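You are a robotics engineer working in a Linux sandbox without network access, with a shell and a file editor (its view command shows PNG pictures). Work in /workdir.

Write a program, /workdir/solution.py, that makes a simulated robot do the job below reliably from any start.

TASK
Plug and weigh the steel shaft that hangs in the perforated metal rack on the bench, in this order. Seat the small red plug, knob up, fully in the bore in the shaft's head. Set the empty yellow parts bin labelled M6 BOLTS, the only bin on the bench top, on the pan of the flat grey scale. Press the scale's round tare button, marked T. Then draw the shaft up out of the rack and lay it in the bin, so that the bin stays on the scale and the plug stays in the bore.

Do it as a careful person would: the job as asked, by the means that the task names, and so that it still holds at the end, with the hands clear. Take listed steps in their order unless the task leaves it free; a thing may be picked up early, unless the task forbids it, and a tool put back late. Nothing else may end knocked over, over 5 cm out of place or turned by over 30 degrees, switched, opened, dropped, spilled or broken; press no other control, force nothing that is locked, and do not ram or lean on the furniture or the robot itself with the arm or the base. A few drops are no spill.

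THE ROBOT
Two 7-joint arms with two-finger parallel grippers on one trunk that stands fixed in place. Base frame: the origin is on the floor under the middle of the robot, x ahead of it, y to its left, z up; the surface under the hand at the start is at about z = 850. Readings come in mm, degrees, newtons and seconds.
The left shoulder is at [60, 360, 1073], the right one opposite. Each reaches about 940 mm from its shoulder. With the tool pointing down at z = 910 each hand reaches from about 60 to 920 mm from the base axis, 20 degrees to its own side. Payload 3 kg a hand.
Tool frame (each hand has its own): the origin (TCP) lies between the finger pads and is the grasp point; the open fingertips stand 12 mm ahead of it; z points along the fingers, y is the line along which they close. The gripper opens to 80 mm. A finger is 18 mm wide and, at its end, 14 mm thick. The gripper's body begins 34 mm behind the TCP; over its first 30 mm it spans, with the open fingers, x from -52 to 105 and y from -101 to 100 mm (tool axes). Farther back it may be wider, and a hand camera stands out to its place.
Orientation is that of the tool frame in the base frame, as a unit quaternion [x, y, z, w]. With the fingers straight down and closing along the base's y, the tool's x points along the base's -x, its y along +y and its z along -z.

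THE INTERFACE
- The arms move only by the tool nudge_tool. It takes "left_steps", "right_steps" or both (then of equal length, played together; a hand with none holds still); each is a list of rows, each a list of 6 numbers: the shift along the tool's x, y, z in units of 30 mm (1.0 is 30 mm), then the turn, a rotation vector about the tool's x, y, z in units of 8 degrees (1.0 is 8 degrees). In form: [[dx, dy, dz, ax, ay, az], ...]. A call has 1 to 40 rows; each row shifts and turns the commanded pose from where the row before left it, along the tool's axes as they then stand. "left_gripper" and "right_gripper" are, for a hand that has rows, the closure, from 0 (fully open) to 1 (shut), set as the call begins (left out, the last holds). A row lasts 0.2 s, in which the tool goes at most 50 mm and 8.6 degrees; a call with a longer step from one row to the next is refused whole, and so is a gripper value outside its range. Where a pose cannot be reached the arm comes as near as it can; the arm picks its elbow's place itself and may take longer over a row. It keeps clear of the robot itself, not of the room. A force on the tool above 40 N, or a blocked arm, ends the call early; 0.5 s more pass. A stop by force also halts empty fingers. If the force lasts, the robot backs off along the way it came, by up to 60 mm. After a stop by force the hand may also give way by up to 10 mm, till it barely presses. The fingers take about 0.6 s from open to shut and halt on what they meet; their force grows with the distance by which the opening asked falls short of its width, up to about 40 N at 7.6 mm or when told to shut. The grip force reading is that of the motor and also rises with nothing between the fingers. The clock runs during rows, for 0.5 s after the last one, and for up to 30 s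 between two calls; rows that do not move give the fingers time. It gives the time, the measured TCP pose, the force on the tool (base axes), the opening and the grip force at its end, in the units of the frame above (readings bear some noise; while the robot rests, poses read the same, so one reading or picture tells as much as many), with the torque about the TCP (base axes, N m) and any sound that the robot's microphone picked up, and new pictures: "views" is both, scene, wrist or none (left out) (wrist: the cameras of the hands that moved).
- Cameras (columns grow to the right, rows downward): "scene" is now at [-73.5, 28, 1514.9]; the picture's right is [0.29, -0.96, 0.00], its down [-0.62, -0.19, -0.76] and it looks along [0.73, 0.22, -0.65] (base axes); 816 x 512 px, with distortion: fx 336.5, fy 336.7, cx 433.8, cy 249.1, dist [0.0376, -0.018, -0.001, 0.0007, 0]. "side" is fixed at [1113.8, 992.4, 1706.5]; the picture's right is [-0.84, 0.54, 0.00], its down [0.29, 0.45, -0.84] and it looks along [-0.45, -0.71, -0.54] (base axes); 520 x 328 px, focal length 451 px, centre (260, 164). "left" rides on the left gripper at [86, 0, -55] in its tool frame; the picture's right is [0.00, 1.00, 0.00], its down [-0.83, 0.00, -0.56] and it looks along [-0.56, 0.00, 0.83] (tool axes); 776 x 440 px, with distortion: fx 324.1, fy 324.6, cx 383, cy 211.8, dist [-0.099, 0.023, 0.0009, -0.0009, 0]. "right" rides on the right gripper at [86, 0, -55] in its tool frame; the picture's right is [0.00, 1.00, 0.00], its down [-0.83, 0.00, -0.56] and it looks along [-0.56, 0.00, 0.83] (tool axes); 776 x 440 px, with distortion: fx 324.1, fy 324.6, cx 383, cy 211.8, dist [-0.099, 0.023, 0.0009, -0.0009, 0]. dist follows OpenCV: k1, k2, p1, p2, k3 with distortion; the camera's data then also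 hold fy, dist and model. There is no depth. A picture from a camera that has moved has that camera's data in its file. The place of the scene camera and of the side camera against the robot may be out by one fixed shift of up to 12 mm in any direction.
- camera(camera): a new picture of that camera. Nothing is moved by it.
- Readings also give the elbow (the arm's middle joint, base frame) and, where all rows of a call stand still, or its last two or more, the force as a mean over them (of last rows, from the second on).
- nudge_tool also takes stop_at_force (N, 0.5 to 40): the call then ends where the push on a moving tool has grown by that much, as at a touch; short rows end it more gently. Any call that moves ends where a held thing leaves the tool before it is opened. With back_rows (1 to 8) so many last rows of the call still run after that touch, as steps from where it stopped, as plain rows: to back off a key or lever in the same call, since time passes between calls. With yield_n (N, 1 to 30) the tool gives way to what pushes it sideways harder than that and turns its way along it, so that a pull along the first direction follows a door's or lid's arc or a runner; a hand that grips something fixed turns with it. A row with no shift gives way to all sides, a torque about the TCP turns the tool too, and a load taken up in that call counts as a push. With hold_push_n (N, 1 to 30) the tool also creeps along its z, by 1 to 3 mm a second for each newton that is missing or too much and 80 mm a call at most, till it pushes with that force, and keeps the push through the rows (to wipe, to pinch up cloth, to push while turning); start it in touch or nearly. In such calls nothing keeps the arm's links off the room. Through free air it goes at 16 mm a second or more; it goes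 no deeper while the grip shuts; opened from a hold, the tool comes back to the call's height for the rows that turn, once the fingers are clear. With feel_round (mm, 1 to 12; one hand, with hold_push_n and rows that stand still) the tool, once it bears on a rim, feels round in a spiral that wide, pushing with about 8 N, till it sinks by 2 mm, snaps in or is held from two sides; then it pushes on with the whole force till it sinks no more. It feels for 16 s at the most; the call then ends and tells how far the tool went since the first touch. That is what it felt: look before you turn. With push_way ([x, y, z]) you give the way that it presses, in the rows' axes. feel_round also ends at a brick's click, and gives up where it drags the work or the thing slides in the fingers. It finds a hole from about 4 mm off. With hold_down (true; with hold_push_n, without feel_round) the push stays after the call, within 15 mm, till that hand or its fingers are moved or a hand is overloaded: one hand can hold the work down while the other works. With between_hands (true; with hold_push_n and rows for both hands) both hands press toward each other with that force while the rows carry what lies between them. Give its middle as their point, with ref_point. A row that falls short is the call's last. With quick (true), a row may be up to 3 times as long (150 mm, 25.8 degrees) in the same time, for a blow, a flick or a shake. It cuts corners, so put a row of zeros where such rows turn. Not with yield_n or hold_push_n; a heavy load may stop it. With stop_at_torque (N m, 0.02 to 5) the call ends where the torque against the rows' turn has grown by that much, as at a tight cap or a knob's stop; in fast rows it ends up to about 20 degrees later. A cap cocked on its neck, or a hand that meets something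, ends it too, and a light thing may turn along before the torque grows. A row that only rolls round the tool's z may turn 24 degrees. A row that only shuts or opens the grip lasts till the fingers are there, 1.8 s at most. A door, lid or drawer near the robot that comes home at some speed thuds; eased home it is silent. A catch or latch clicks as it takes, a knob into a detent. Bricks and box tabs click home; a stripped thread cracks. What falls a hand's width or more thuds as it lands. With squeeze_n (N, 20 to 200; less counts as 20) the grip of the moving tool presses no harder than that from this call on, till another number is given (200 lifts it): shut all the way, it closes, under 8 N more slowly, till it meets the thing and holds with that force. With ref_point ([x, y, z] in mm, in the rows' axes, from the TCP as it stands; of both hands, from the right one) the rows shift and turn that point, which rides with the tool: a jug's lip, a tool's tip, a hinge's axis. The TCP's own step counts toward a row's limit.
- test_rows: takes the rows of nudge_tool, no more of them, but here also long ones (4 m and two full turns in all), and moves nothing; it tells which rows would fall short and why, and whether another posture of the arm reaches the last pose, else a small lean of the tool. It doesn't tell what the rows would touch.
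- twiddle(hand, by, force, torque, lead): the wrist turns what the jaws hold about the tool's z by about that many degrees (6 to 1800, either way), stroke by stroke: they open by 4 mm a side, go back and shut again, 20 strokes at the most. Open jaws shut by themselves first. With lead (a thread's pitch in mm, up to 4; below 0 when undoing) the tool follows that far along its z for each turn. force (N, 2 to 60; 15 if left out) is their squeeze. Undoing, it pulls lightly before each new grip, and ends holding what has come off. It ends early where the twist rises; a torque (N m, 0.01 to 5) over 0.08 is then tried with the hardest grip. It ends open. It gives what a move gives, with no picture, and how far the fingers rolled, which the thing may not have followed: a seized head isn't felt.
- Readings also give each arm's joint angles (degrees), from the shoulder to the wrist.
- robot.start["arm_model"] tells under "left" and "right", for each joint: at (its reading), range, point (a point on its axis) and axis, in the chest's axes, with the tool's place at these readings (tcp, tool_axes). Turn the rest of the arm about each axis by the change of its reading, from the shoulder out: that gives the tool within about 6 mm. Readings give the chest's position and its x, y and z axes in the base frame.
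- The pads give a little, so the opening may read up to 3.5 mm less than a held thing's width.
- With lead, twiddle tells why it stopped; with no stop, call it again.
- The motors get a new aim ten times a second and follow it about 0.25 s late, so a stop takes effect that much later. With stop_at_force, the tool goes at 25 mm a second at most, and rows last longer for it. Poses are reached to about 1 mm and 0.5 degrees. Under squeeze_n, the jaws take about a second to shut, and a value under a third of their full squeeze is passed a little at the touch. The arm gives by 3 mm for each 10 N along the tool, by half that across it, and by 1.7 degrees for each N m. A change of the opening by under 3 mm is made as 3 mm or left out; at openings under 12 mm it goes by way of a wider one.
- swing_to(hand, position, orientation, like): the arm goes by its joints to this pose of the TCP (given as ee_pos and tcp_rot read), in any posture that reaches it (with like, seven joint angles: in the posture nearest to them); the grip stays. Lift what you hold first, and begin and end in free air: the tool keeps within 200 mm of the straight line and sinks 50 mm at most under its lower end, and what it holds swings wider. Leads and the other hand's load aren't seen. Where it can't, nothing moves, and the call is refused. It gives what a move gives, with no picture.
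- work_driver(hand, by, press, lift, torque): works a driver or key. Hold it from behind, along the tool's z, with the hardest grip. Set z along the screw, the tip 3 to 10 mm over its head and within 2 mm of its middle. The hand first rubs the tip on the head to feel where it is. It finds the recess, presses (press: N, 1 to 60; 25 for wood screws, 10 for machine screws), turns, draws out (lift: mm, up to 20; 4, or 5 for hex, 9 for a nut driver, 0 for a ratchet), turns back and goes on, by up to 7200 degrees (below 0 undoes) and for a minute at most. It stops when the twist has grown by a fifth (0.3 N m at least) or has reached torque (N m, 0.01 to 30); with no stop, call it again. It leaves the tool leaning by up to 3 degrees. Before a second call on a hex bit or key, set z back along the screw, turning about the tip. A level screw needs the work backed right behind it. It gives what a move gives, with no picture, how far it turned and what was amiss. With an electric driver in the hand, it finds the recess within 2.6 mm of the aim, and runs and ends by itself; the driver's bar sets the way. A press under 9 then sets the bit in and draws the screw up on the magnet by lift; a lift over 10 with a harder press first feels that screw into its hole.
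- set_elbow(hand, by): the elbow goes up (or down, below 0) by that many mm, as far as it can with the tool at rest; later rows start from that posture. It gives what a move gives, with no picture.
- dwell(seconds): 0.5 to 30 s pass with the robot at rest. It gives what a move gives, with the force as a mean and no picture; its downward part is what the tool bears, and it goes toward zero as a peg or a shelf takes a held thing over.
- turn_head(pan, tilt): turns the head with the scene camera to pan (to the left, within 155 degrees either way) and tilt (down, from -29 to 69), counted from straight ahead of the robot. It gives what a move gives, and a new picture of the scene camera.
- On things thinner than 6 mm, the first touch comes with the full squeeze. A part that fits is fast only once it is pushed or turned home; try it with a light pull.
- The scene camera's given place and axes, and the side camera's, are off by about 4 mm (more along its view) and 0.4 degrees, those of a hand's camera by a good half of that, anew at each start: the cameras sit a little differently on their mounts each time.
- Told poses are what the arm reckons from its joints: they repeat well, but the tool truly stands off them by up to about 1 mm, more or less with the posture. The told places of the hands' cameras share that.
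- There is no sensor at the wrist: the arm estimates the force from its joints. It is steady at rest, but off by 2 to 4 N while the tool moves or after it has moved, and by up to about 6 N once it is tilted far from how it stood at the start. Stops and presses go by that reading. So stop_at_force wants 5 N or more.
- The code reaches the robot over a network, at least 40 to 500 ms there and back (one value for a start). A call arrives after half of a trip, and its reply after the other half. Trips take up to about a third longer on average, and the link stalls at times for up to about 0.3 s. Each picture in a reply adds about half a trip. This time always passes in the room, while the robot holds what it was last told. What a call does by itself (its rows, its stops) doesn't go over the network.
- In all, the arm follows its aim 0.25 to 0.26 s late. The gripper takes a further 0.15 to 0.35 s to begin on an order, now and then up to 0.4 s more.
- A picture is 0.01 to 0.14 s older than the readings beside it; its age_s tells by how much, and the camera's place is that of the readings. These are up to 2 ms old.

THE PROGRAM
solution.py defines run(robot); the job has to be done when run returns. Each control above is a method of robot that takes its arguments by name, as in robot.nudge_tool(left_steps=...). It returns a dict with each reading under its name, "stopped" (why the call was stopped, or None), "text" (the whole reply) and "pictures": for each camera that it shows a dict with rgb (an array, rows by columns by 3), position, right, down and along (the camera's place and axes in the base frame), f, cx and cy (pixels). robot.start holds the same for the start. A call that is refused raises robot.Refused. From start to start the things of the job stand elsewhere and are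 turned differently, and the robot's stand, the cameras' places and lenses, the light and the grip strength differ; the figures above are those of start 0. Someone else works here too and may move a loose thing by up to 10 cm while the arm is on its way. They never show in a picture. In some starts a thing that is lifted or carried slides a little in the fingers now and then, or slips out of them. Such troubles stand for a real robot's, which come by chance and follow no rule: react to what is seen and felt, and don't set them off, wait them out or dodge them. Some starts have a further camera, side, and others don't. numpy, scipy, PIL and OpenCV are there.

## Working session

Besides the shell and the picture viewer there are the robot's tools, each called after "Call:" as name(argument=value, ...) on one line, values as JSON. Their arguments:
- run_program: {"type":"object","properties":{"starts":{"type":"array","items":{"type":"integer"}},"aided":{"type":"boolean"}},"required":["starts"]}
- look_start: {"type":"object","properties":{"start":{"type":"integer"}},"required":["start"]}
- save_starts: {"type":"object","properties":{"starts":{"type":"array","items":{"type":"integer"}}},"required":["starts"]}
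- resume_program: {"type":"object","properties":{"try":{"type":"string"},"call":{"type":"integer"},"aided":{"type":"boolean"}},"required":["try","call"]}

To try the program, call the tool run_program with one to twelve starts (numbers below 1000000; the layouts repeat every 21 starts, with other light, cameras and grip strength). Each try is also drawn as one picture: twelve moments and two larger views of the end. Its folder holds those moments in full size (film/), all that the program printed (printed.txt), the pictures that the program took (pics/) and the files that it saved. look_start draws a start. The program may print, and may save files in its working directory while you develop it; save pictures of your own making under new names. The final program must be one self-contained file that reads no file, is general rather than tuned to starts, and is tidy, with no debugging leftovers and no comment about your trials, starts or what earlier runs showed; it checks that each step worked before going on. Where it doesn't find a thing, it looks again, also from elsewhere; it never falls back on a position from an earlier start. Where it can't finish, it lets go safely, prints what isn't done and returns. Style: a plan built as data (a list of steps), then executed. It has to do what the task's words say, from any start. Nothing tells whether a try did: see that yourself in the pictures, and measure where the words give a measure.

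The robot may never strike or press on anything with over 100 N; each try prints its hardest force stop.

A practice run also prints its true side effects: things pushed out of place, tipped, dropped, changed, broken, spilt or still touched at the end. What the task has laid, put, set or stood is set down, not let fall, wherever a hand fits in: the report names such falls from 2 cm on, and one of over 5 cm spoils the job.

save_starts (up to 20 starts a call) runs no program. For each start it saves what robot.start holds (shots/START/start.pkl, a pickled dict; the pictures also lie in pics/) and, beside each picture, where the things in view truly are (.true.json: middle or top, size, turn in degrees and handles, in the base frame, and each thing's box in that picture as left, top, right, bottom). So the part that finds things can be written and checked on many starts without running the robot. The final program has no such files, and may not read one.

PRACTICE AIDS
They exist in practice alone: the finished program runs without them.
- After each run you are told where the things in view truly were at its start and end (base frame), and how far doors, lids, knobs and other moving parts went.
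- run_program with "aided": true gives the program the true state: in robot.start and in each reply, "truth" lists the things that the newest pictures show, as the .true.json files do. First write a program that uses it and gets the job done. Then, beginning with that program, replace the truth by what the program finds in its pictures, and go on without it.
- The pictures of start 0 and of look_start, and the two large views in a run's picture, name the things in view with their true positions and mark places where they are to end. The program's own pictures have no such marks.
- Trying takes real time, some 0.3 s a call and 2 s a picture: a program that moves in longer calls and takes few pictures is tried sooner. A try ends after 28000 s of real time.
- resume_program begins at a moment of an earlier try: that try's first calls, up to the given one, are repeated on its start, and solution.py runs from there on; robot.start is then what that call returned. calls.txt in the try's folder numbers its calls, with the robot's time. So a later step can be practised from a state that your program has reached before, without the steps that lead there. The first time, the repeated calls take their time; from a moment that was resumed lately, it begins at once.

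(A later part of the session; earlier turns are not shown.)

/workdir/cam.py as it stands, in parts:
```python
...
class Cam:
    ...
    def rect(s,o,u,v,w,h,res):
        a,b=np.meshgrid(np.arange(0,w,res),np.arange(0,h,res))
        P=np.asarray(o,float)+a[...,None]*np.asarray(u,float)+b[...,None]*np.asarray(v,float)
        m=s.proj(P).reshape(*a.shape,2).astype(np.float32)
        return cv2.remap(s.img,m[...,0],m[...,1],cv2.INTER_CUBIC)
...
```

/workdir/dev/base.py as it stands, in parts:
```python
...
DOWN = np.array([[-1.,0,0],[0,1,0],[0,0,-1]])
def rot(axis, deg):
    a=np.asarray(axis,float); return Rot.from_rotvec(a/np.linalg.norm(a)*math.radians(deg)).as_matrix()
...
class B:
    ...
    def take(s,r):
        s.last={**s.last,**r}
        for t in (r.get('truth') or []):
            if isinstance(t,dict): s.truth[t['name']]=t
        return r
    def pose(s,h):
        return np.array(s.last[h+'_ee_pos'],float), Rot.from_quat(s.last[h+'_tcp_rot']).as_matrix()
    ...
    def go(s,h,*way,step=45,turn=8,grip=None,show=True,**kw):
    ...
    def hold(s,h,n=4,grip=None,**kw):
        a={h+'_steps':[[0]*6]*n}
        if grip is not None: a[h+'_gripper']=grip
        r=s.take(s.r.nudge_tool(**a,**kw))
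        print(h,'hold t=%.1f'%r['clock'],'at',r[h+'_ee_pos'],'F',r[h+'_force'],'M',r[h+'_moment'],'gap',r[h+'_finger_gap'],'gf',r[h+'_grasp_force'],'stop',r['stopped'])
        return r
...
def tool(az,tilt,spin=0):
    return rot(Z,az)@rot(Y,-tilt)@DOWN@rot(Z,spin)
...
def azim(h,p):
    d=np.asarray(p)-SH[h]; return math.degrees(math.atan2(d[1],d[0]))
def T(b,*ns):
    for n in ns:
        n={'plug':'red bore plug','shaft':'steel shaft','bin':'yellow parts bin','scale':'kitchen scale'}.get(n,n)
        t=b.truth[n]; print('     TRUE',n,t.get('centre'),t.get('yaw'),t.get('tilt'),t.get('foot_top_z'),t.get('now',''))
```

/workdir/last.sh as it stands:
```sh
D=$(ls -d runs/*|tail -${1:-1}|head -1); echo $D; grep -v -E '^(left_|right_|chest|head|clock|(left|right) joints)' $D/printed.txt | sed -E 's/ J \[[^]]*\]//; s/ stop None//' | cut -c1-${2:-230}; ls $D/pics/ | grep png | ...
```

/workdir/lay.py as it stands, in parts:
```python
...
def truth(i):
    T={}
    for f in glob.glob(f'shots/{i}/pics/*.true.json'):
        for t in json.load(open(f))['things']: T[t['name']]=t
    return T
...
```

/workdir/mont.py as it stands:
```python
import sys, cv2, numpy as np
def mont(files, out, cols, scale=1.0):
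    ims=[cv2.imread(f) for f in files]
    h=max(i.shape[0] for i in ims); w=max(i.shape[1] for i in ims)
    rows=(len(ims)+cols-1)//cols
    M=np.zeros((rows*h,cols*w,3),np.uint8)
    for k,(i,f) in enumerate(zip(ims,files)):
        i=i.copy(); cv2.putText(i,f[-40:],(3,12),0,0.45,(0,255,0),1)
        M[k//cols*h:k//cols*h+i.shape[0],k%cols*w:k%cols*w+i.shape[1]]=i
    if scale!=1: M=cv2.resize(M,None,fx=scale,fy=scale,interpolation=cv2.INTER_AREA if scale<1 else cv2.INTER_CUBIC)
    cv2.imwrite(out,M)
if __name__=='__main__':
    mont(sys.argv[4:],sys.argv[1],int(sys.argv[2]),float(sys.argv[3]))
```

View /workdir/v/m.png

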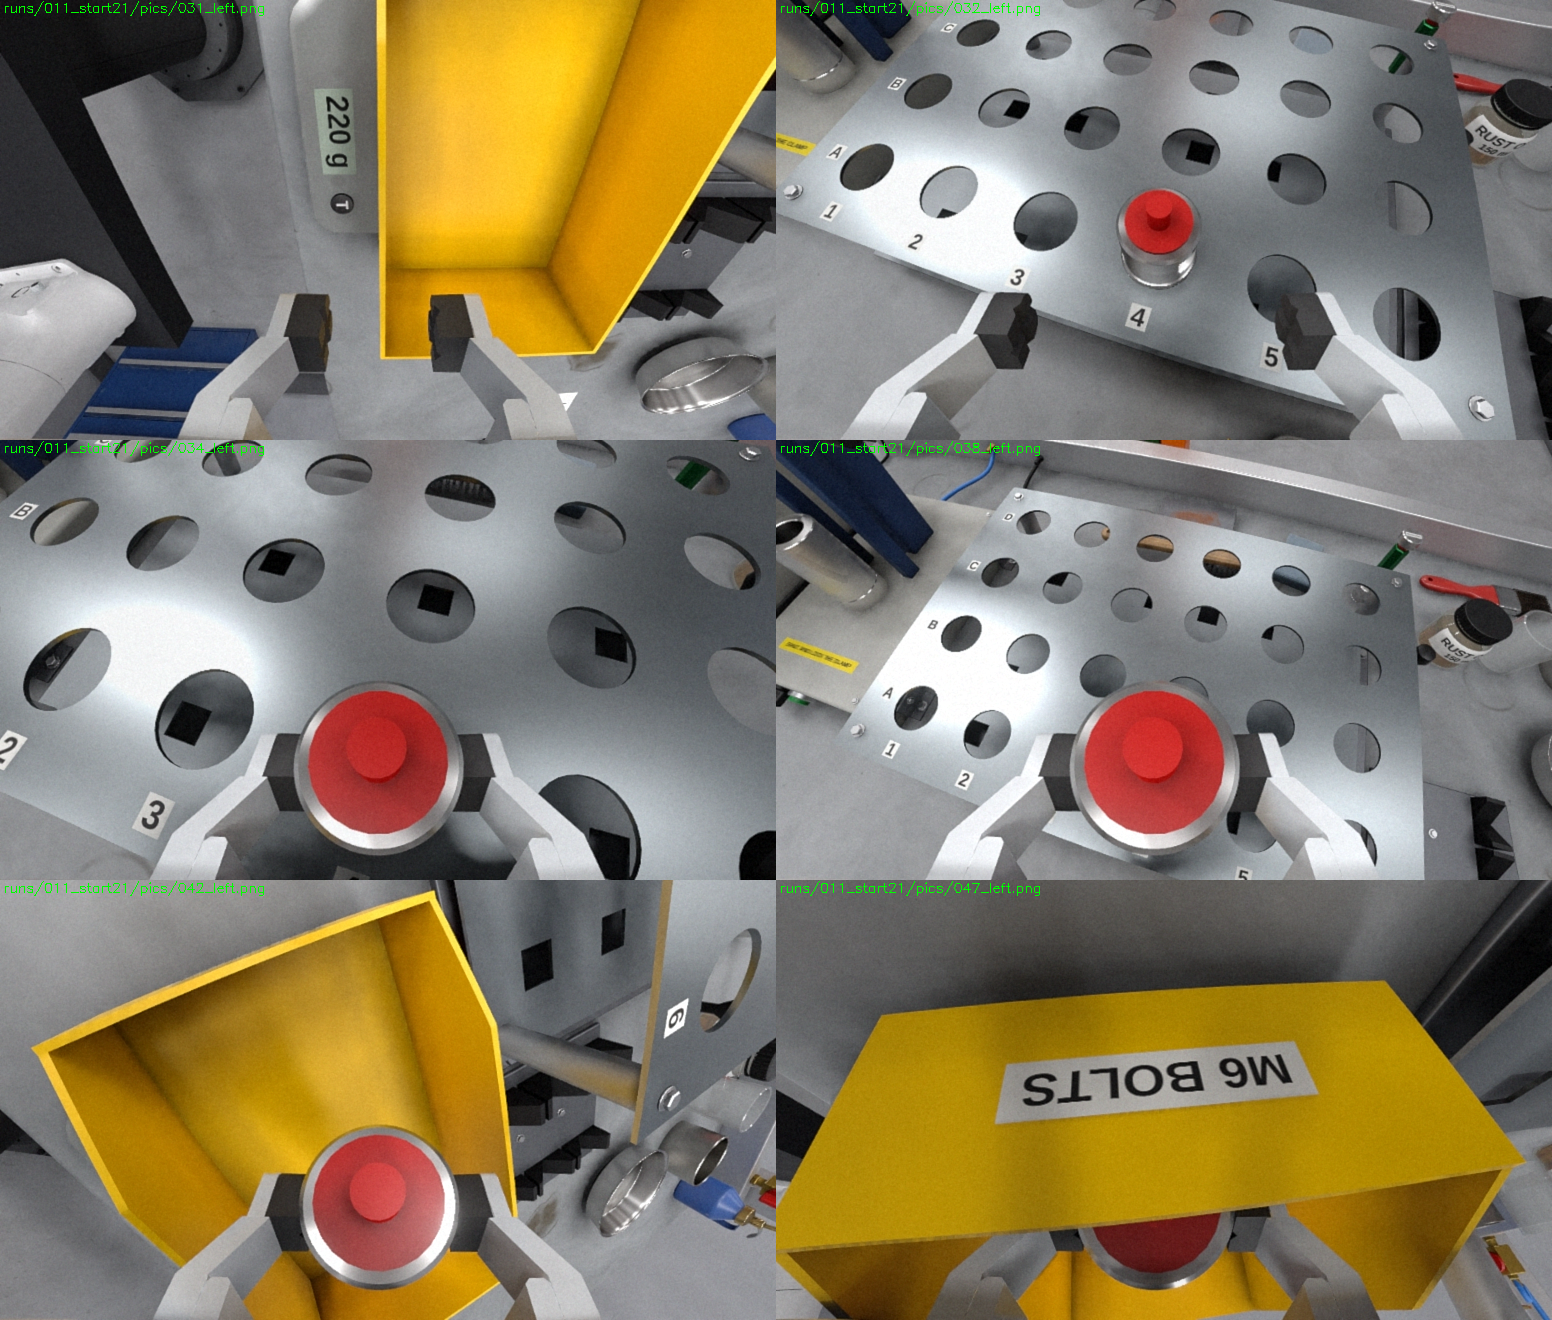

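View /workdir/v/m2.png

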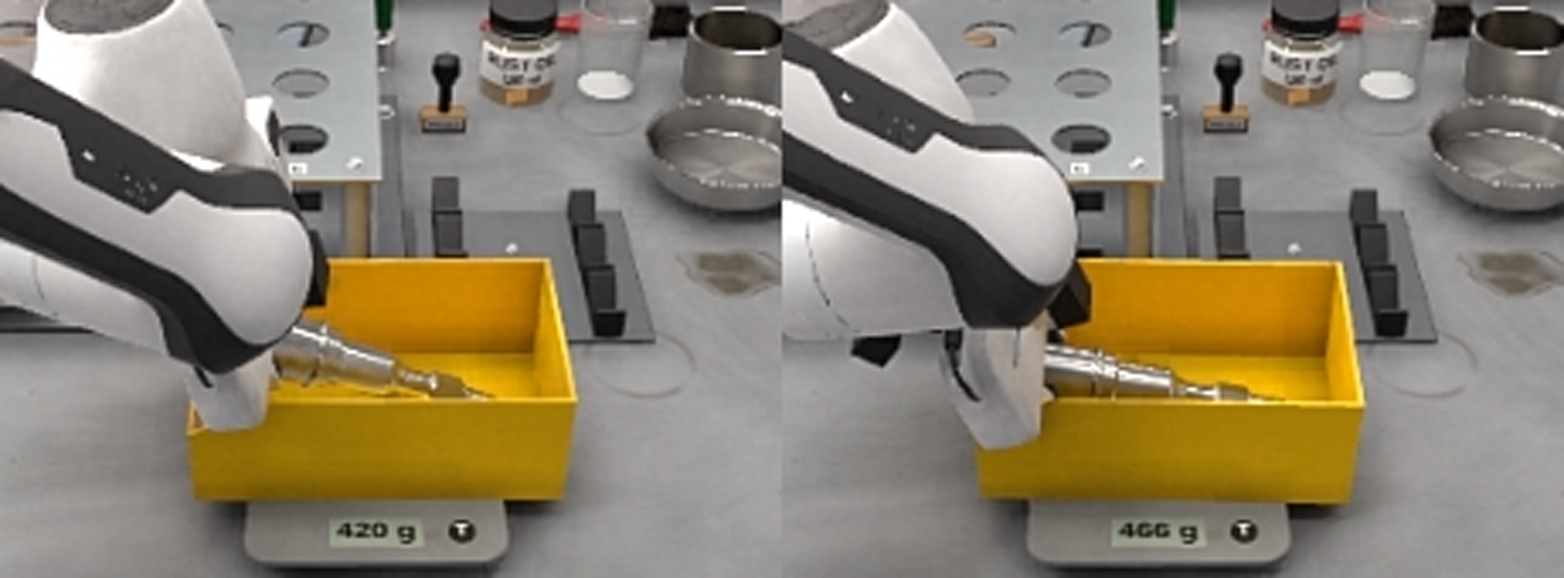

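```bash
cd /workdir; sed -n 28,50p runs/011_start21/calls.txt | cut -c1-150; python - <<'E'
import pickle,json,glob,numpy as np
from lay import truth
for i in range(21):
    st=pickle.load(open(f'shots/{i}/start.pkl','rb')); T=truth(i)
    sh=np.array(T['steel shaft']['centre'][:2]); b=T['yellow parts bin']; p=T.get('red bore plug',{'centre':[0,0]})
    print(i,sh,'plug',np.array(p['centre'][:2])-sh,'bin',np.array(b['centre'][:2])-sh,b['yaw'],'L',np.round(st['left_ee_pos']),'R',np.round(st['right_ee_pos']),np.round(st['left_tcp_rot'],1),st['chest position'], 'side' in st['pictures'])
st=pickle.load(open(f'shots/0/start.pkl','rb')); print(st['arm_model']['left']); print(st.keys()); print({k:v for k,v in st['pictures']['left'].items() if k!='rgb'})
E
```

```text
28 67.5 s nudge_tool
29 69.0 s nudge_tool
30 70.5 s nudge_tool
31 72.4 s nudge_tool
32 75.7 s nudge_tool
33 77.6 s nudge_tool
34 79.5 s nudge_tool
35 81.6 s nudge_tool
36 83.3 s nudge_tool
37 85.3 s nudge_tool
38 86.6 s nudge_tool
39 88.2 s nudge_tool
40 89.4 s nudge_tool
41 90.9 s nudge_tool
0 [800. 182.] plug [-163. -463.] bin [-197.  147.] 172.0 L [ 469.  316. 1260.] R [ 657. -211. 1236.] [0. 1. 0. 0.] [0.0, -0.1, 1073.0] True
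1 [ 550. -368.] plug [ -91. -494.] bin [-200.  244.] -71.0 L [ 485.   -7. 1289.] R [ 406. -459. 1287.] [0. 1. 0. 0.] [0.1, -0.1, 1072.8] True
2 [650. 232.] plug [-155. -463.] bin [-195.   42.] -3.0 L [ 472.  349. 1313.] R [ 581. -121. 1251.] [0. 1. 0. 0.] [0.0, 0.0, 1072.9] True
3 [700. 282.] plug [-191. -605.] bin [-178.  110.] 25.0 L [ 417.  346. 1299.] R [ 559. -104. 1284.] [0. 1. 0. 0.] [0.1, -0.1, 1073.0] True
4 [900. 182.] plug [-134. -564.] bin [-237.  128.] 5.0 L [ 604.  269. 1213.] R [ 514. -171. 1265.] [0. 1. 0. 0.] [-0.2, 0.0, 1072.9] True
5 [600.  82.] plug [-182. -337.] bin [-182.  170.] -150.0 L [ 597.  213. 1278.] R [ 522. -216. 1256.] [0. 1. 0. 0.] [-0.1, -0.0, 1073.2] True
6 [800. 182.] plug [-239. -537.] bin [-225.  251.] 103.0 L [ 615.  317. 1288.] R [ 473. -106. 1239.] [0. 1. 0. 0.] [-0.1, 0.1, 1073.0] True
7 [900. 182.] plug [-132. -561.] bin [-184.   33.] -19.0 L [ 490.  271. 1229.] R [ 619. -261. 1213.] [0. 1. 0. 0.] [0.0, -0.1, 1073.0] True
8 [800. 282.] plug [-294. -496.] bin [-191.   27.] -152.0 L [ 563.  345. 1267.] R [ 475.  -99. 1249.] [0. 1. 0. 0.] [0.0, -0.1, 1072.9] True
9 [550. 232.] plug [-215. -506.] bin [-193.   97.] -163.0 L [ 476.  394. 1216.] R [ 569.  -54. 1250.] [0. 1. 0. 0.] [-0.1, 0.2, 1072.9] True
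10 [750. 232.] plug [-305. -388.] bin [-178.   98.] 180.0 L [ 500.  360. 1263.] R [ 479.  -76. 1280.] [0. 1. 0. 0.] [0.1, 0.1, 1072.9] True
11 [ 750. -168.] plug [-109. -539.] bin [-175.  210.] -169.0 L [ 411.  -10. 1319.] R [ 330. -400. 1231.] [0. 1. 0. 0.] [-0.2, -0.1, 1073.2] True
12 [750. 332.] plug [-102. -575.] bin [-212.  200.] -47.0 L [ 462.  436. 1246.] R [ 520.   -7. 1276.] [0. 1. 0. 0.] [0.0, -0.0, 1072.9] True
13 [750. -68.] plug [-169. -384.] bin [-185.   27.] 3.0 L [ 559.   28. 1236.] R [ 492. -484. 1249.] [0. 1. 0. 0.] [-0.1, 0.1, 1073.1] True
14 [750.  82.] plug [-175. -449.] bin [-227.  114.] 55.0 L [ 590.  245. 1214.] R [ 491. -170. 1265.] [0. 1. 0. 0.] [-0.0, -0.1, 1073.1] True
15 [ 550. -368.] plug [-172. -502.] bin [-169.  223.] -170.0 L [ 559.  -15. 1248.] R [ 345. -483. 1300.] [0. 1. 0. 0.] [-0.1, -0.0, 1073.0] True
16 [ 750. -168.] plug [-227. -555.] bin [-217.   78.] 46.0 L [ 484.  -32. 1278.] R [ 414. -406. 1216.] [ 0.  1. -0.  0.] [-0.0, 0.1, 1073.1] True
17 [550.  32.] plug [-177. -427.] bin [-201.  180.] -170.0 L [ 588.  178. 1259.] R [ 592. -316. 1221.] [0. 1. 0. 0.] [-0.1, 0.0, 1073.1] True
18 [600. 282.] plug [-232. -541.] bin [-191.   62.] 21.0 L [ 476.  364. 1318.] R [ 559.  -22. 1242.] [0. 1. 0. 0.] [-0.0, -0.1, 1073.1] True
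19 [600.  82.] plug [-229. -529.] bin [-185.  262.] -23.0 L [ 525.  276. 1242.] R [ 454. -170. 1297.] [ 0.  1.  0. -0.] [-0.0, 0.0, 1072.9] True
20 [800.  82.] plug [-235. -373.] bin [-195.  166.] 79.0 L [ 527.  226. 1313.] R [ 584. -174. 1241.] [0. 1. 0. 0.] [-0.0, -0.0, 1073.0] True
{'at': [2.07, -25.7, 3.05, 116.99, 1.3, 88.63, 4.68], 'range': [[-164.0, 164.0], [-99.0, 99.0], [-164.0, 164.0], [6.0, 174.0], [-164.0, 164.0], [-33.0, 179.0], [-209.0, 119.0]], 'point': [[60.0, 360.0, 0.0], [60.0, 360.0, 0.0], [-77.0, 364.9, 284.7], [-2.9, 357.9, 320.5], [381.3, 323.8, 394.1], [381.3, 323.8, 394.1], [469.1, 316.5, 287.2]], 'axis': [[0.0, 0.0, -1.0], [0.0361, 0.9994, 0.0], [0.4334, -0.0156, -0.9011], [0.0839, 0.9962, 0.0231], [-0.9963, 0.0834, 0.023], [0.0835, 0.9965, 0.0004], [-0.0009, -0.0003, 1.0]], 'slides': [False, False, False, False, False, False, False], 'tcp': [469.2, 316.5, 187.2], 'tool_axes': [[-1.0, 0.0018, -0.0009], [0.0018, 1.0, 0.0003], [0.0009, 0.0003, -1.0]]}
dict_keys(['stopped', 'text', 'clock', 'left_ee_pos', 'left_tcp_rot', 'left_force', 'left_moment', 'left_finger_gap', 'left_grasp_force', 'left_joint angles', 'left_elbow', 'right_ee_pos', 'right_tcp_rot', 'right_force', 'right_moment', 'right_finger_gap', 'right_grasp_force', 'right_joint angles', 'right_elbow', 'chest position', 'chest axes', 'head pan, tilt', 'pictures', 'arm_model'])
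{'position': array([ 383.5,  316.8, 1315. ]), 'right': array([2.9e-03, 1.0e+00, 7.0e-04]), 'down': array([ 0.8275, -0.0029,  0.5615]), 'along': array([ 0.5615, -0.001 , -0.8275]), 'f': 324.1, 'cx': 383.0, 'cy': 211.8, 'fy': 324.6, 'dist': array([-0.099 ,  0.023 ,  0.0009, -0.0009,  0.    ]), 'model': 'radial', 'age_s': 0.037}
```

```bash
cd /workdir; cat > dev/e8.py <<'E'
def run(robot):
    b=B(robot); h='left'
    print(list(robot.start.keys()))
    pan=np.array([623,-32,868.])
    sh=np.array([800,182,1020.]); az0=azim(h,sh)+30; R0=tool(az0,60,180)
    g=sh-R0[:,2]*3
    off=g-np.array([800,182,858.])
    tip=pan+[0,-80,3]
    lip=1; az1=90
    def at(th,roll,dz=0):
        M=rot(X,-lip*th)@rot(Z,roll*(az1-az0)); return (tip+[0,0,dz+12*math.sin(math.radians(th))]+M@off,M@R0)
    b.go(h,(g+[-90,-40,150],R0),at(0,0.2,110),at(0,0.3,15),step=40); T(b,'shaft','plug','bin')
    b.go(h,at(0.0,0.3,-10),step=5,stop_at_force=6,views='scene'); T(b,'shaft','plug','bin')
    p,_=b.pose(h); dz=p[2]-at(0,0.3)[0][2]; print('dz',dz)
    b.go(h,at(0,.3,dz+4),*[at(th,min(1,.3+.7*th/50),dz+3) for th in range(5,71,5)],step=20,turn=6,views='both'); T(b,'shaft','plug','bin')
    for th in (75,78,80,82,84):
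        r=b.go(h,at(th,1,dz+3),step=5,turn=2,stop_at_force=10,views='scene'); T(b,'shaft','plug','bin')
        if r['stopped']: break
    p,R=b.pose(h); b.go(h,(p+[0,0,1.5],R)); T(b,'shaft','plug','bin')
    r=b.hold(h,8,grip=0.35,views='both'); T(b,'shaft','plug','bin'); print(r['text'][-300:])
    b.go(h,(p+[0,0,60],R),(p+[0,0,200],R),step=20,views='both'); T(b,'shaft','plug','bin')
    J=np.array(b.last[h+'_joint angles'])
    for pos,R,like in (([450,300,1200],DOWN,[10,-20,0,125,0,75,10]),([450,300,1200],tool(0,0,180),[10,-20,0,125,0,75,-170]),([450,300,1200],tool(0,0,180),[60,-20,-50,125,0,75,-170]),([600,-100,1100],tool(-40,30,180),[30,20,10,100,0,45,-170])):
        try:
            r=b.take(robot.swing_to(hand=h,position=list(map(float,pos)),orientation=Rot.from_matrix(R).as_quat().tolist(),like=like))
            print('swing',r['clock'],r[h+'_ee_pos'],r[h+'_joint angles'],r['stopped'],r['text'][:200].replace('\n',' | '))
        except robot.Refused as e: print('refused',e)
E
cat dev/base.py dev/e8.py > solution.py
```

```text
(no output)
```

Call:
resume_program(try="011_start21", call=31, aided=true)

```text
start 21: the program ran to its end; ended at 110 s after 15 calls; force stops 0; side effects: none; picture: runs/012_start21/film.png
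truly, at the start (base frame, mm): red bore plug middle [637.0, -281.0, 867.0], turned -26.0 degrees; shaft bore at A4 top [800.0, 182.0, 999.0], turned -90.0 degrees; yellow parts bin middle [603.0, 330.0, 893.0], turned 172.0 degrees; kitchen scale pan top [623.0, -30.0, 868.0], turned -90.0 degrees; kitchen scale tare button middle [519.0, -85.0, 869.0], slid to -0.0 (shut 0.0, open 2.0); steel shaft middle [800.0, 182.0, 948.0], turned -16.0 degrees
truly, at the end (base frame, mm): red bore plug middle [624.0, 67.0, 900.0], turned 42.0 degrees; shaft bore at A4 top [624.0, 26.0, 895.0], turned -2.0 degrees; yellow parts bin middle [623.0, -34.0, 911.0], turned 180.0 degrees; kitchen scale pan top [623.0, -30.0, 868.0], turned -90.0 degrees; kitchen scale tare button middle [519.0, -85.0, 869.0], slid to -0.0 (shut 0.0, open 2.0); steel shaft middle [624.0, -25.0, 889.0], turned 9.0 degrees; kitchen scale middle [605.0, -30.0, 859.0], turned -90.0 degrees; right bench drawer middle [633.0, -279.0, 740.0], slid to 0.0 (shut 0.0, open 340.0)
truly, parts that move: kitchen scale tare button slides from 0 (shut) to 2 (open) mm: -0 at the start, -0 to -0 on the way, -0 at the end; right bench drawer slides from 0 (shut) to 340 (open) mm: 0 at the start, 0 to 0 on the way, 0 at the end; clamp wedge bolt slides from 0 (shut) to 72 (open) mm: 0 at the start, 0 to 0 on the way, 0 at the end; left bench drawer slides from 0 (shut) to 340 (open) mm: 0 at the start, 0 to 0 on the way, 0 at the end; leak tester start button slides from 0 (shut) to 4 (open) mm: -0 at the start, -0 to -0 on the way, -0 at the end
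6] gap 43.0 gf 45.0 J [0.3, 26.9, 26.8, 114.2, 18.9, 33.1, -81.7] stop None
     TRUE steel shaft [623.0, -24.0, 892.0] 11.0 81 [846.0, 939.0] 
     TRUE red bore plug [623.0, 67.0, 906.0] 37.0 81 [884.0, 929.0] 
     TRUE yellow parts bin [623.0, -33.0, 911.0] 180.0 0 [868.0, 955.0] 
left hold t=93.6 at [623.0, 51.0, 908.7] F [1.9, 0.6, 0.0] M [-0.38, 0.32, -0.08] gap 52.1 gf 0.0 stop None
     TRUE steel shaft [624.0, -25.0, 889.0] 9.0 84 [847.0, 932.0] 
     TRUE red bore plug [624.0, 67.0, 900.0] 42.0 83 [879.0, 920.0] 
     TRUE yellow parts bin [623.0, -34.0, 911.0] 180.0 0 [868.0, 955.0] 
 0.1
right_joint angles: [5.4, -36.8, -22.9, 131.3, -13.5, 83.5, -11.7]
right_elbow: [-65.1, -404.0, 1372.0]
left joints allow a turn about the tool's z of: [170.0, -220.0]
chest position: [-0.1, 0.0, 1073.1]
chest axes: [[1.0, 0.0, 0.0], [0.0, 1.0, 0.0], [0.0, 0.0, 1.0]]
head pan, tilt: [0.0, 42.0]
left t=97.0 at [ 622.5   50.9 1109.1] err [-0.6 -0.1  0.2] ang 0.4 F [1.7, 1.6, -1.0] M [-0.6, 0.21, -0.15] gap 52.1 gf 0.1 J [-2.7, 10.9, 28.4, 104.4, 20.0, 57.0, -75.0] stop None
     TRUE steel shaft [624.0, -25.0, 889.0] 9.0 84 [847.0, 932.0] 
     TRUE red bore plug [624.0, 67.0, 900.0] 42.0 83 [879.0, 920.0] 
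     TRUE yellow parts bin [623.0, -34.0, 911.0] 180.0 0 [868.0, 955.0] 
swing 100.0 [449.7, 300.1, 1200.2] [8.9, -29.9, 0.0, 129.3, -0.1, 80.6, 9.0] None clock: 100.0 | left_ee_pos: [449.7, 300.1, 1200.2] | left_tcp_rot: [-0.001, 1.0, 0.001, 0.001] | left_force: [3.0, -1.0, 0.8] | left_moment: [-0.11, 0.28, 0.13] | left_finger_gap: 52.1 | left_grasp_force: 0.1 | lef
swing 105.3 [449.8, 300.1, 1200.1] [11.2, -29.9, -1.9, 129.3, -1.0, 80.6, -170.2] None clock: 105.3 | left_ee_pos: [449.8, 300.1, 1200.1] | left_tcp_rot: [1.0, 0.001, 0.0, -0.001] | left_force: [2.8, -1.1, 0.9] | left_moment: [-0.01, 0.39, -0.18] | left_finger_gap: 52.1 | left_grasp_force: 0.0 | left
swing 107.3 [450.1, 299.6, 1200.1] [50.9, -36.5, -31.6, 128.5, -18.5, 84.0, -153.7] None clock: 107.3 | left_ee_pos: [450.1, 299.6, 1200.1] | left_tcp_rot: [1.0, -0.002, 0.001, -0.002] | left_force: [1.3, 0.6, 0.9] | left_moment: [-0.35, 0.39, 0.1] | left_finger_gap: 52.1 | left_grasp_force: 0.1 | left
swing 109.8 [600.3, -100.3, 1100.6] [18.2, 15.4, 23.7, 106.1, -12.4, 30.2, -171.5] None clock: 109.8 | left_ee_pos: [600.3, -100.3, 1100.6] | left_tcp_rot: [0.907, -0.331, 0.244, 0.086] | left_force: [2.8, 1.7, 2.0] | left_moment: [-0.47, 0.43, -0.37] | left_finger_gap: 52.1 | left_grasp_force: 0.1 |
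```

```bash
cd /workdir; ./last.sh 1 180 | sed -n 1,42p | grep -v 'red bore'; D=runs/012_start21/pics; ls $D/*_left.png
```

```text
runs/012_start21
['stopped', 'text', 'clock', 'left_ee_pos', 'left_tcp_rot', 'left_force', 'left_moment', 'left_finger_gap', 'left_grasp_force', 'left_joint angles', 'left_elbow', 'right_ee_pos', '
left t=75.9 at [ 621.  -113.4 1050.1] err [0.  0.2 0.6] ang 0.3 F [1.9, -0.7, -7.8] M [-0.1, 0.51, 0.12] gap 43.3 gf 44.8
     TRUE steel shaft [623.0, -111.0, 975.0] 4.0 1 [885.0, 1065.0] 
     TRUE yellow parts bin [623.0, -32.0, 911.0] -180.0 0 [868.0, 955.0] 
left t=77.8 at [ 620.9 -113.6 1036. ] err [-0.1  0.  11.5] ang 0.3 F [1.5, -0.2, -5.5] M [-0.09, 0.22, 0.15] gap 43.3 gf 45.2 stop stopped in row 6 (left hand): the force on the to
     TRUE steel shaft [624.0, -112.0, 961.0] 3.0 1 [871.0, 1051.0] 
     TRUE yellow parts bin [624.0, -32.0, 911.0] -180.0 0 [868.0, 955.0] 
dz 1.5
left t=83.6 at [622.9  40.8 945.7] err [-0.1  0.   0.6] ang 0.3 F [2.4, 0.4, -3.4] M [-0.17, 0.42, -0.12] gap 43.0 gf 45.4
     TRUE steel shaft [623.0, -28.0, 912.0] 26.0 68 [847.0, 977.0] 
     TRUE yellow parts bin [624.0, -32.0, 911.0] -180.0 0 [868.0, 955.0] 
left t=85.1 at [622.   45.  932.3] err [-1.  -0.3  0.4] ang 0.3 F [2.7, 2.6, -2.2] M [-0.66, 0.29, 0.18] gap 43.0 gf 45.2
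     TRUE steel shaft [622.0, -27.0, 905.0] 21.0 73 [847.0, 963.0] 
     TRUE yellow parts bin [623.0, -33.0, 911.0] -180.0 0 [868.0, 955.0] 
left t=86.3 at [622.6  47.4 922.8] err [-0.4  0.  -1. ] ang 0.3 F [2.3, 1.4, -1.4] M [-0.69, 0.27, 0.1] gap 43.0 gf 45.4
     TRUE steel shaft [622.0, -26.0, 900.0] 17.0 76 [846.0, 954.0] 
     TRUE yellow parts bin [623.0, -33.0, 911.0] -180.0 0 [868.0, 955.0] 
left t=87.7 at [623.1  48.6 918. ] err [ 0.1  0.  -0.3] ang 0.4 F [3.4, 0.4, -4.5] M [-0.27, 0.3, 0.06] gap 43.0 gf 44.5
     TRUE steel shaft [623.0, -25.0, 897.0] 15.0 78 [846.0, 948.0] 
     TRUE yellow parts bin [623.0, -33.0, 911.0] -180.0 0 [868.0, 955.0] 
left t=88.9 at [623.1  49.2 912.9] err [ 0.1 -0.3  0.2] ang 0.4 F [3.5, 1.5, -5.0] M [-0.1, 0.58, 0.0] gap 43.0 gf 45.7
     TRUE steel shaft [624.0, -25.0, 894.0] 13.0 80 [846.0, 943.0] 
     TRUE yellow parts bin [623.0, -33.0, 911.0] -180.0 0 [868.0, 955.0] 
left t=90.1 at [623.1  51.  908.9] err [0.1 0.7 1.8] ang 0.2 F [4.5, 0.9, -0.9] M [0.02, 0.4, -0.14] gap 43.3 gf 44.9
     TRUE steel shaft [623.0, -24.0, 892.0] 11.0 81 [846.0, 939.0] 
     TRUE yellow parts bin [623.0, -33.0, 911.0] 180.0 0 [868.0, 955.0] 
left t=91.1 at [622.9  51.1 908.9] err [-0.2  0.1 -1.5] ang 0.1 F [3.7, 0.8, -2.2] M [0.1, 0.02, -0.06] gap 43.0 gf 45.0
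     TRUE steel shaft [623.0, -24.0, 892.0] 11.0 81 [846.0, 939.0] 
     TRUE yellow parts bin [623.0, -33.0, 911.0] 180.0 0 [868.0, 955.0] 
left hold t=93.6 at [623.0, 51.0, 908.7] F [1.9, 0.6, 0.0] M [-0.38, 0.32, -0.08] gap 52.1 gf 0.0
     TRUE steel shaft [624.0, -25.0, 889.0] 9.0 84 [847.0, 932.0] 
runs/012_start21/pics/042_left.png
runs/012_start21/pics/045_left.png
runs/012_start21/pics/052_left.png
runs/012_start21/pics/053_left.png
```

View /workdir/runs/012_start21/film.png

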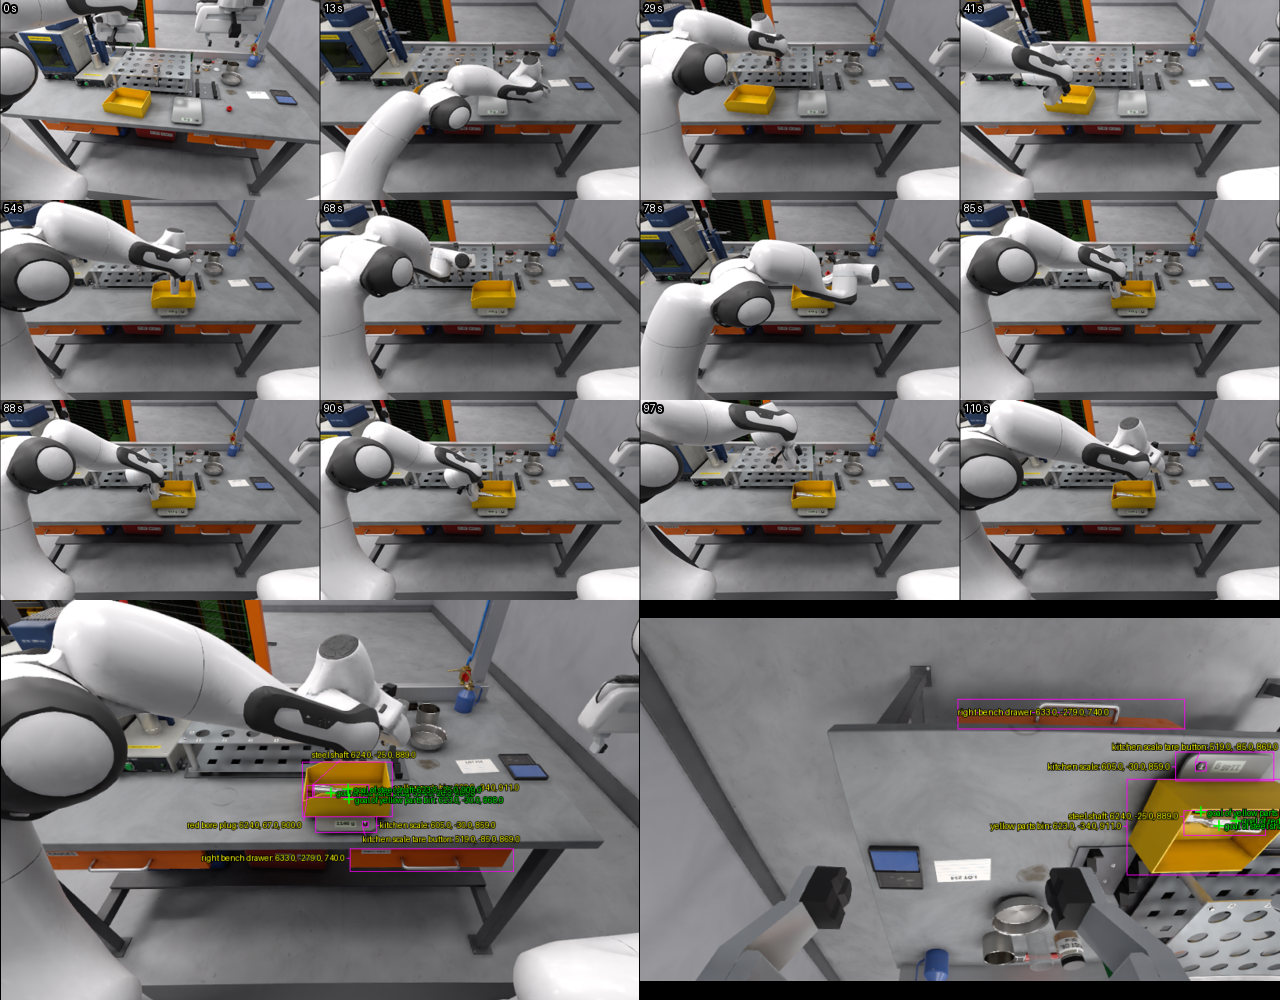

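```bash
cd /workdir; ls runs/012_start21/pics | head -8; cat > /tmp/a.py <<'E'
import sys; sys.path.insert(0,'/workdir')
from cam import *; from lay import truth
ims=[]
for i in (0,1,4,9,11,25):
    T=truth(i); sh=np.array(T['steel shaft']['centre']); c=Cam(f'shots/{i}/pics/000_scene')
    a=c.rect([sh[0]+400,sh[1]+400,990],[0,-1,0],[-1,0,0],750,520,1.5)
    b=c.rect([sh[0]-50,sh[1]+100,868],[0,-1,0],[-1,0,0],750,320,1.5)
    ims.append(np.vstack([a,b]))
cv2.imwrite('v/m.png',np.vstack([np.hstack(ims[:3]),np.hstack(ims[3:])]))
E
python /tmp/a.py
```

```text
042_left.json
042_left.png
042_scene.json
042_scene.png
044_scene.json
044_scene.png
045_left.json
045_left.png
```

View /workdir/v/m.png

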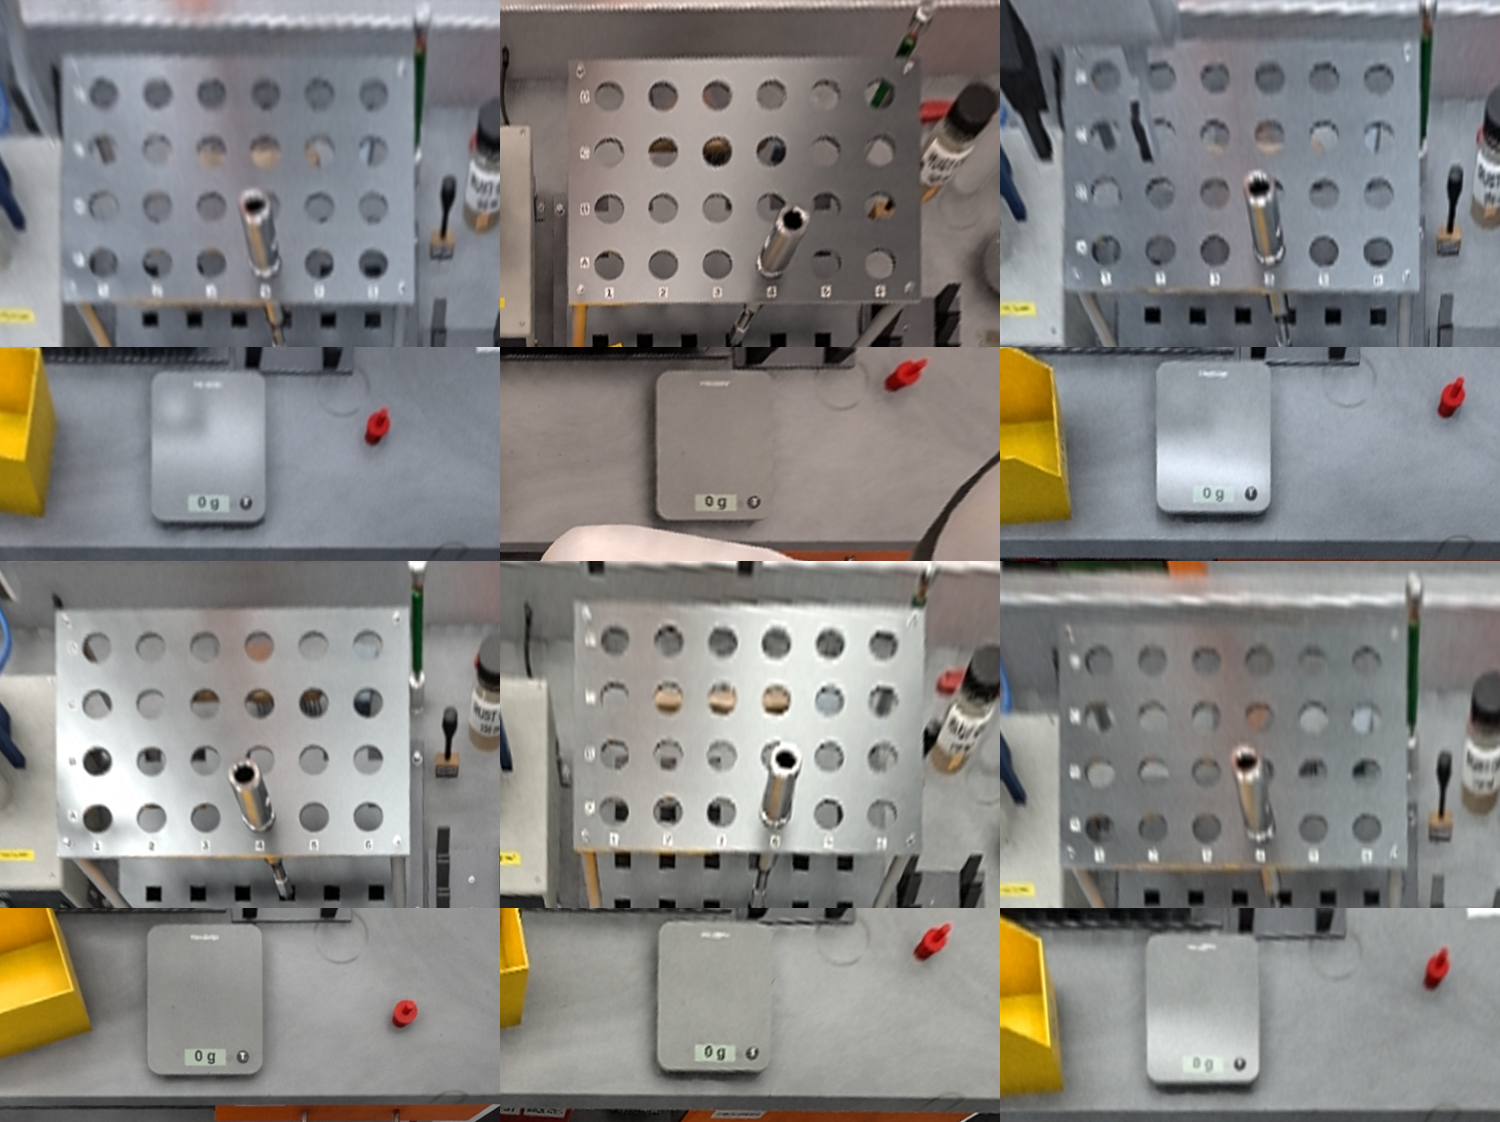

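```bash
cd /workdir; cat > /tmp/a.py <<'E'
import sys; sys.path.insert(0,'/workdir')
from cam import *; from lay import truth
def grid(a,o,res,step=50):
    for k in range(-1000,1001,step):
        x=int((o[1]-k)/res); y=int((o[0]-k)/res)
        if 0<=x<a.shape[1]: cv2.line(a,(x,0),(x,8),(0,255,0)); cv2.putText(a,str(k),(x-10,20),0,.35,(0,255,0))
        if 0<=y<a.shape[0]: cv2.line(a,(0,y),(8,y),(0,255,0)); cv2.putText(a,str(k),(10,y+4),0,.35,(0,255,0))
    return a
c=Cam('runs/011_start21/pics/038_left')
a=grid(c.rect([800+350,182+350,990],[0,-1,0],[-1,0,0],650,450,1),(350,350),1)
c=Cam('runs/011_start21/pics/031_left')
b=grid(c.rect([800-100,182+0,868],[0,-1,0],[-1,0,0],325,225,.5),(-100,0),.5,25)
ims=[a,b]
for i,n in((17,'left'),(15,'left')):
    sh=np.array(truth(i)['steel shaft']['centre']); c=Cam(f'shots/{i}/pics/000_{n}')
    ims.append(grid(c.rect([sh[0]+400,sh[1]+700,850],[0,-1,0],[-1,0,0],1300,900,2),(400,700),2,100))
cv2.imwrite('v/m.png',np.vstack([np.hstack(ims[:2]),np.hstack(ims[2:])]))
E
python /tmp/a.py; python mont.py v/m2.png 3 1 shots/1/pics/000_side.png shots/9/pics/000_side.png shots/17/pics/000_side.png shots/11/pics/000_side.png shots/0/pics/000_side.png shots/13/pics/000_side.png
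```

```text
(no output)
```

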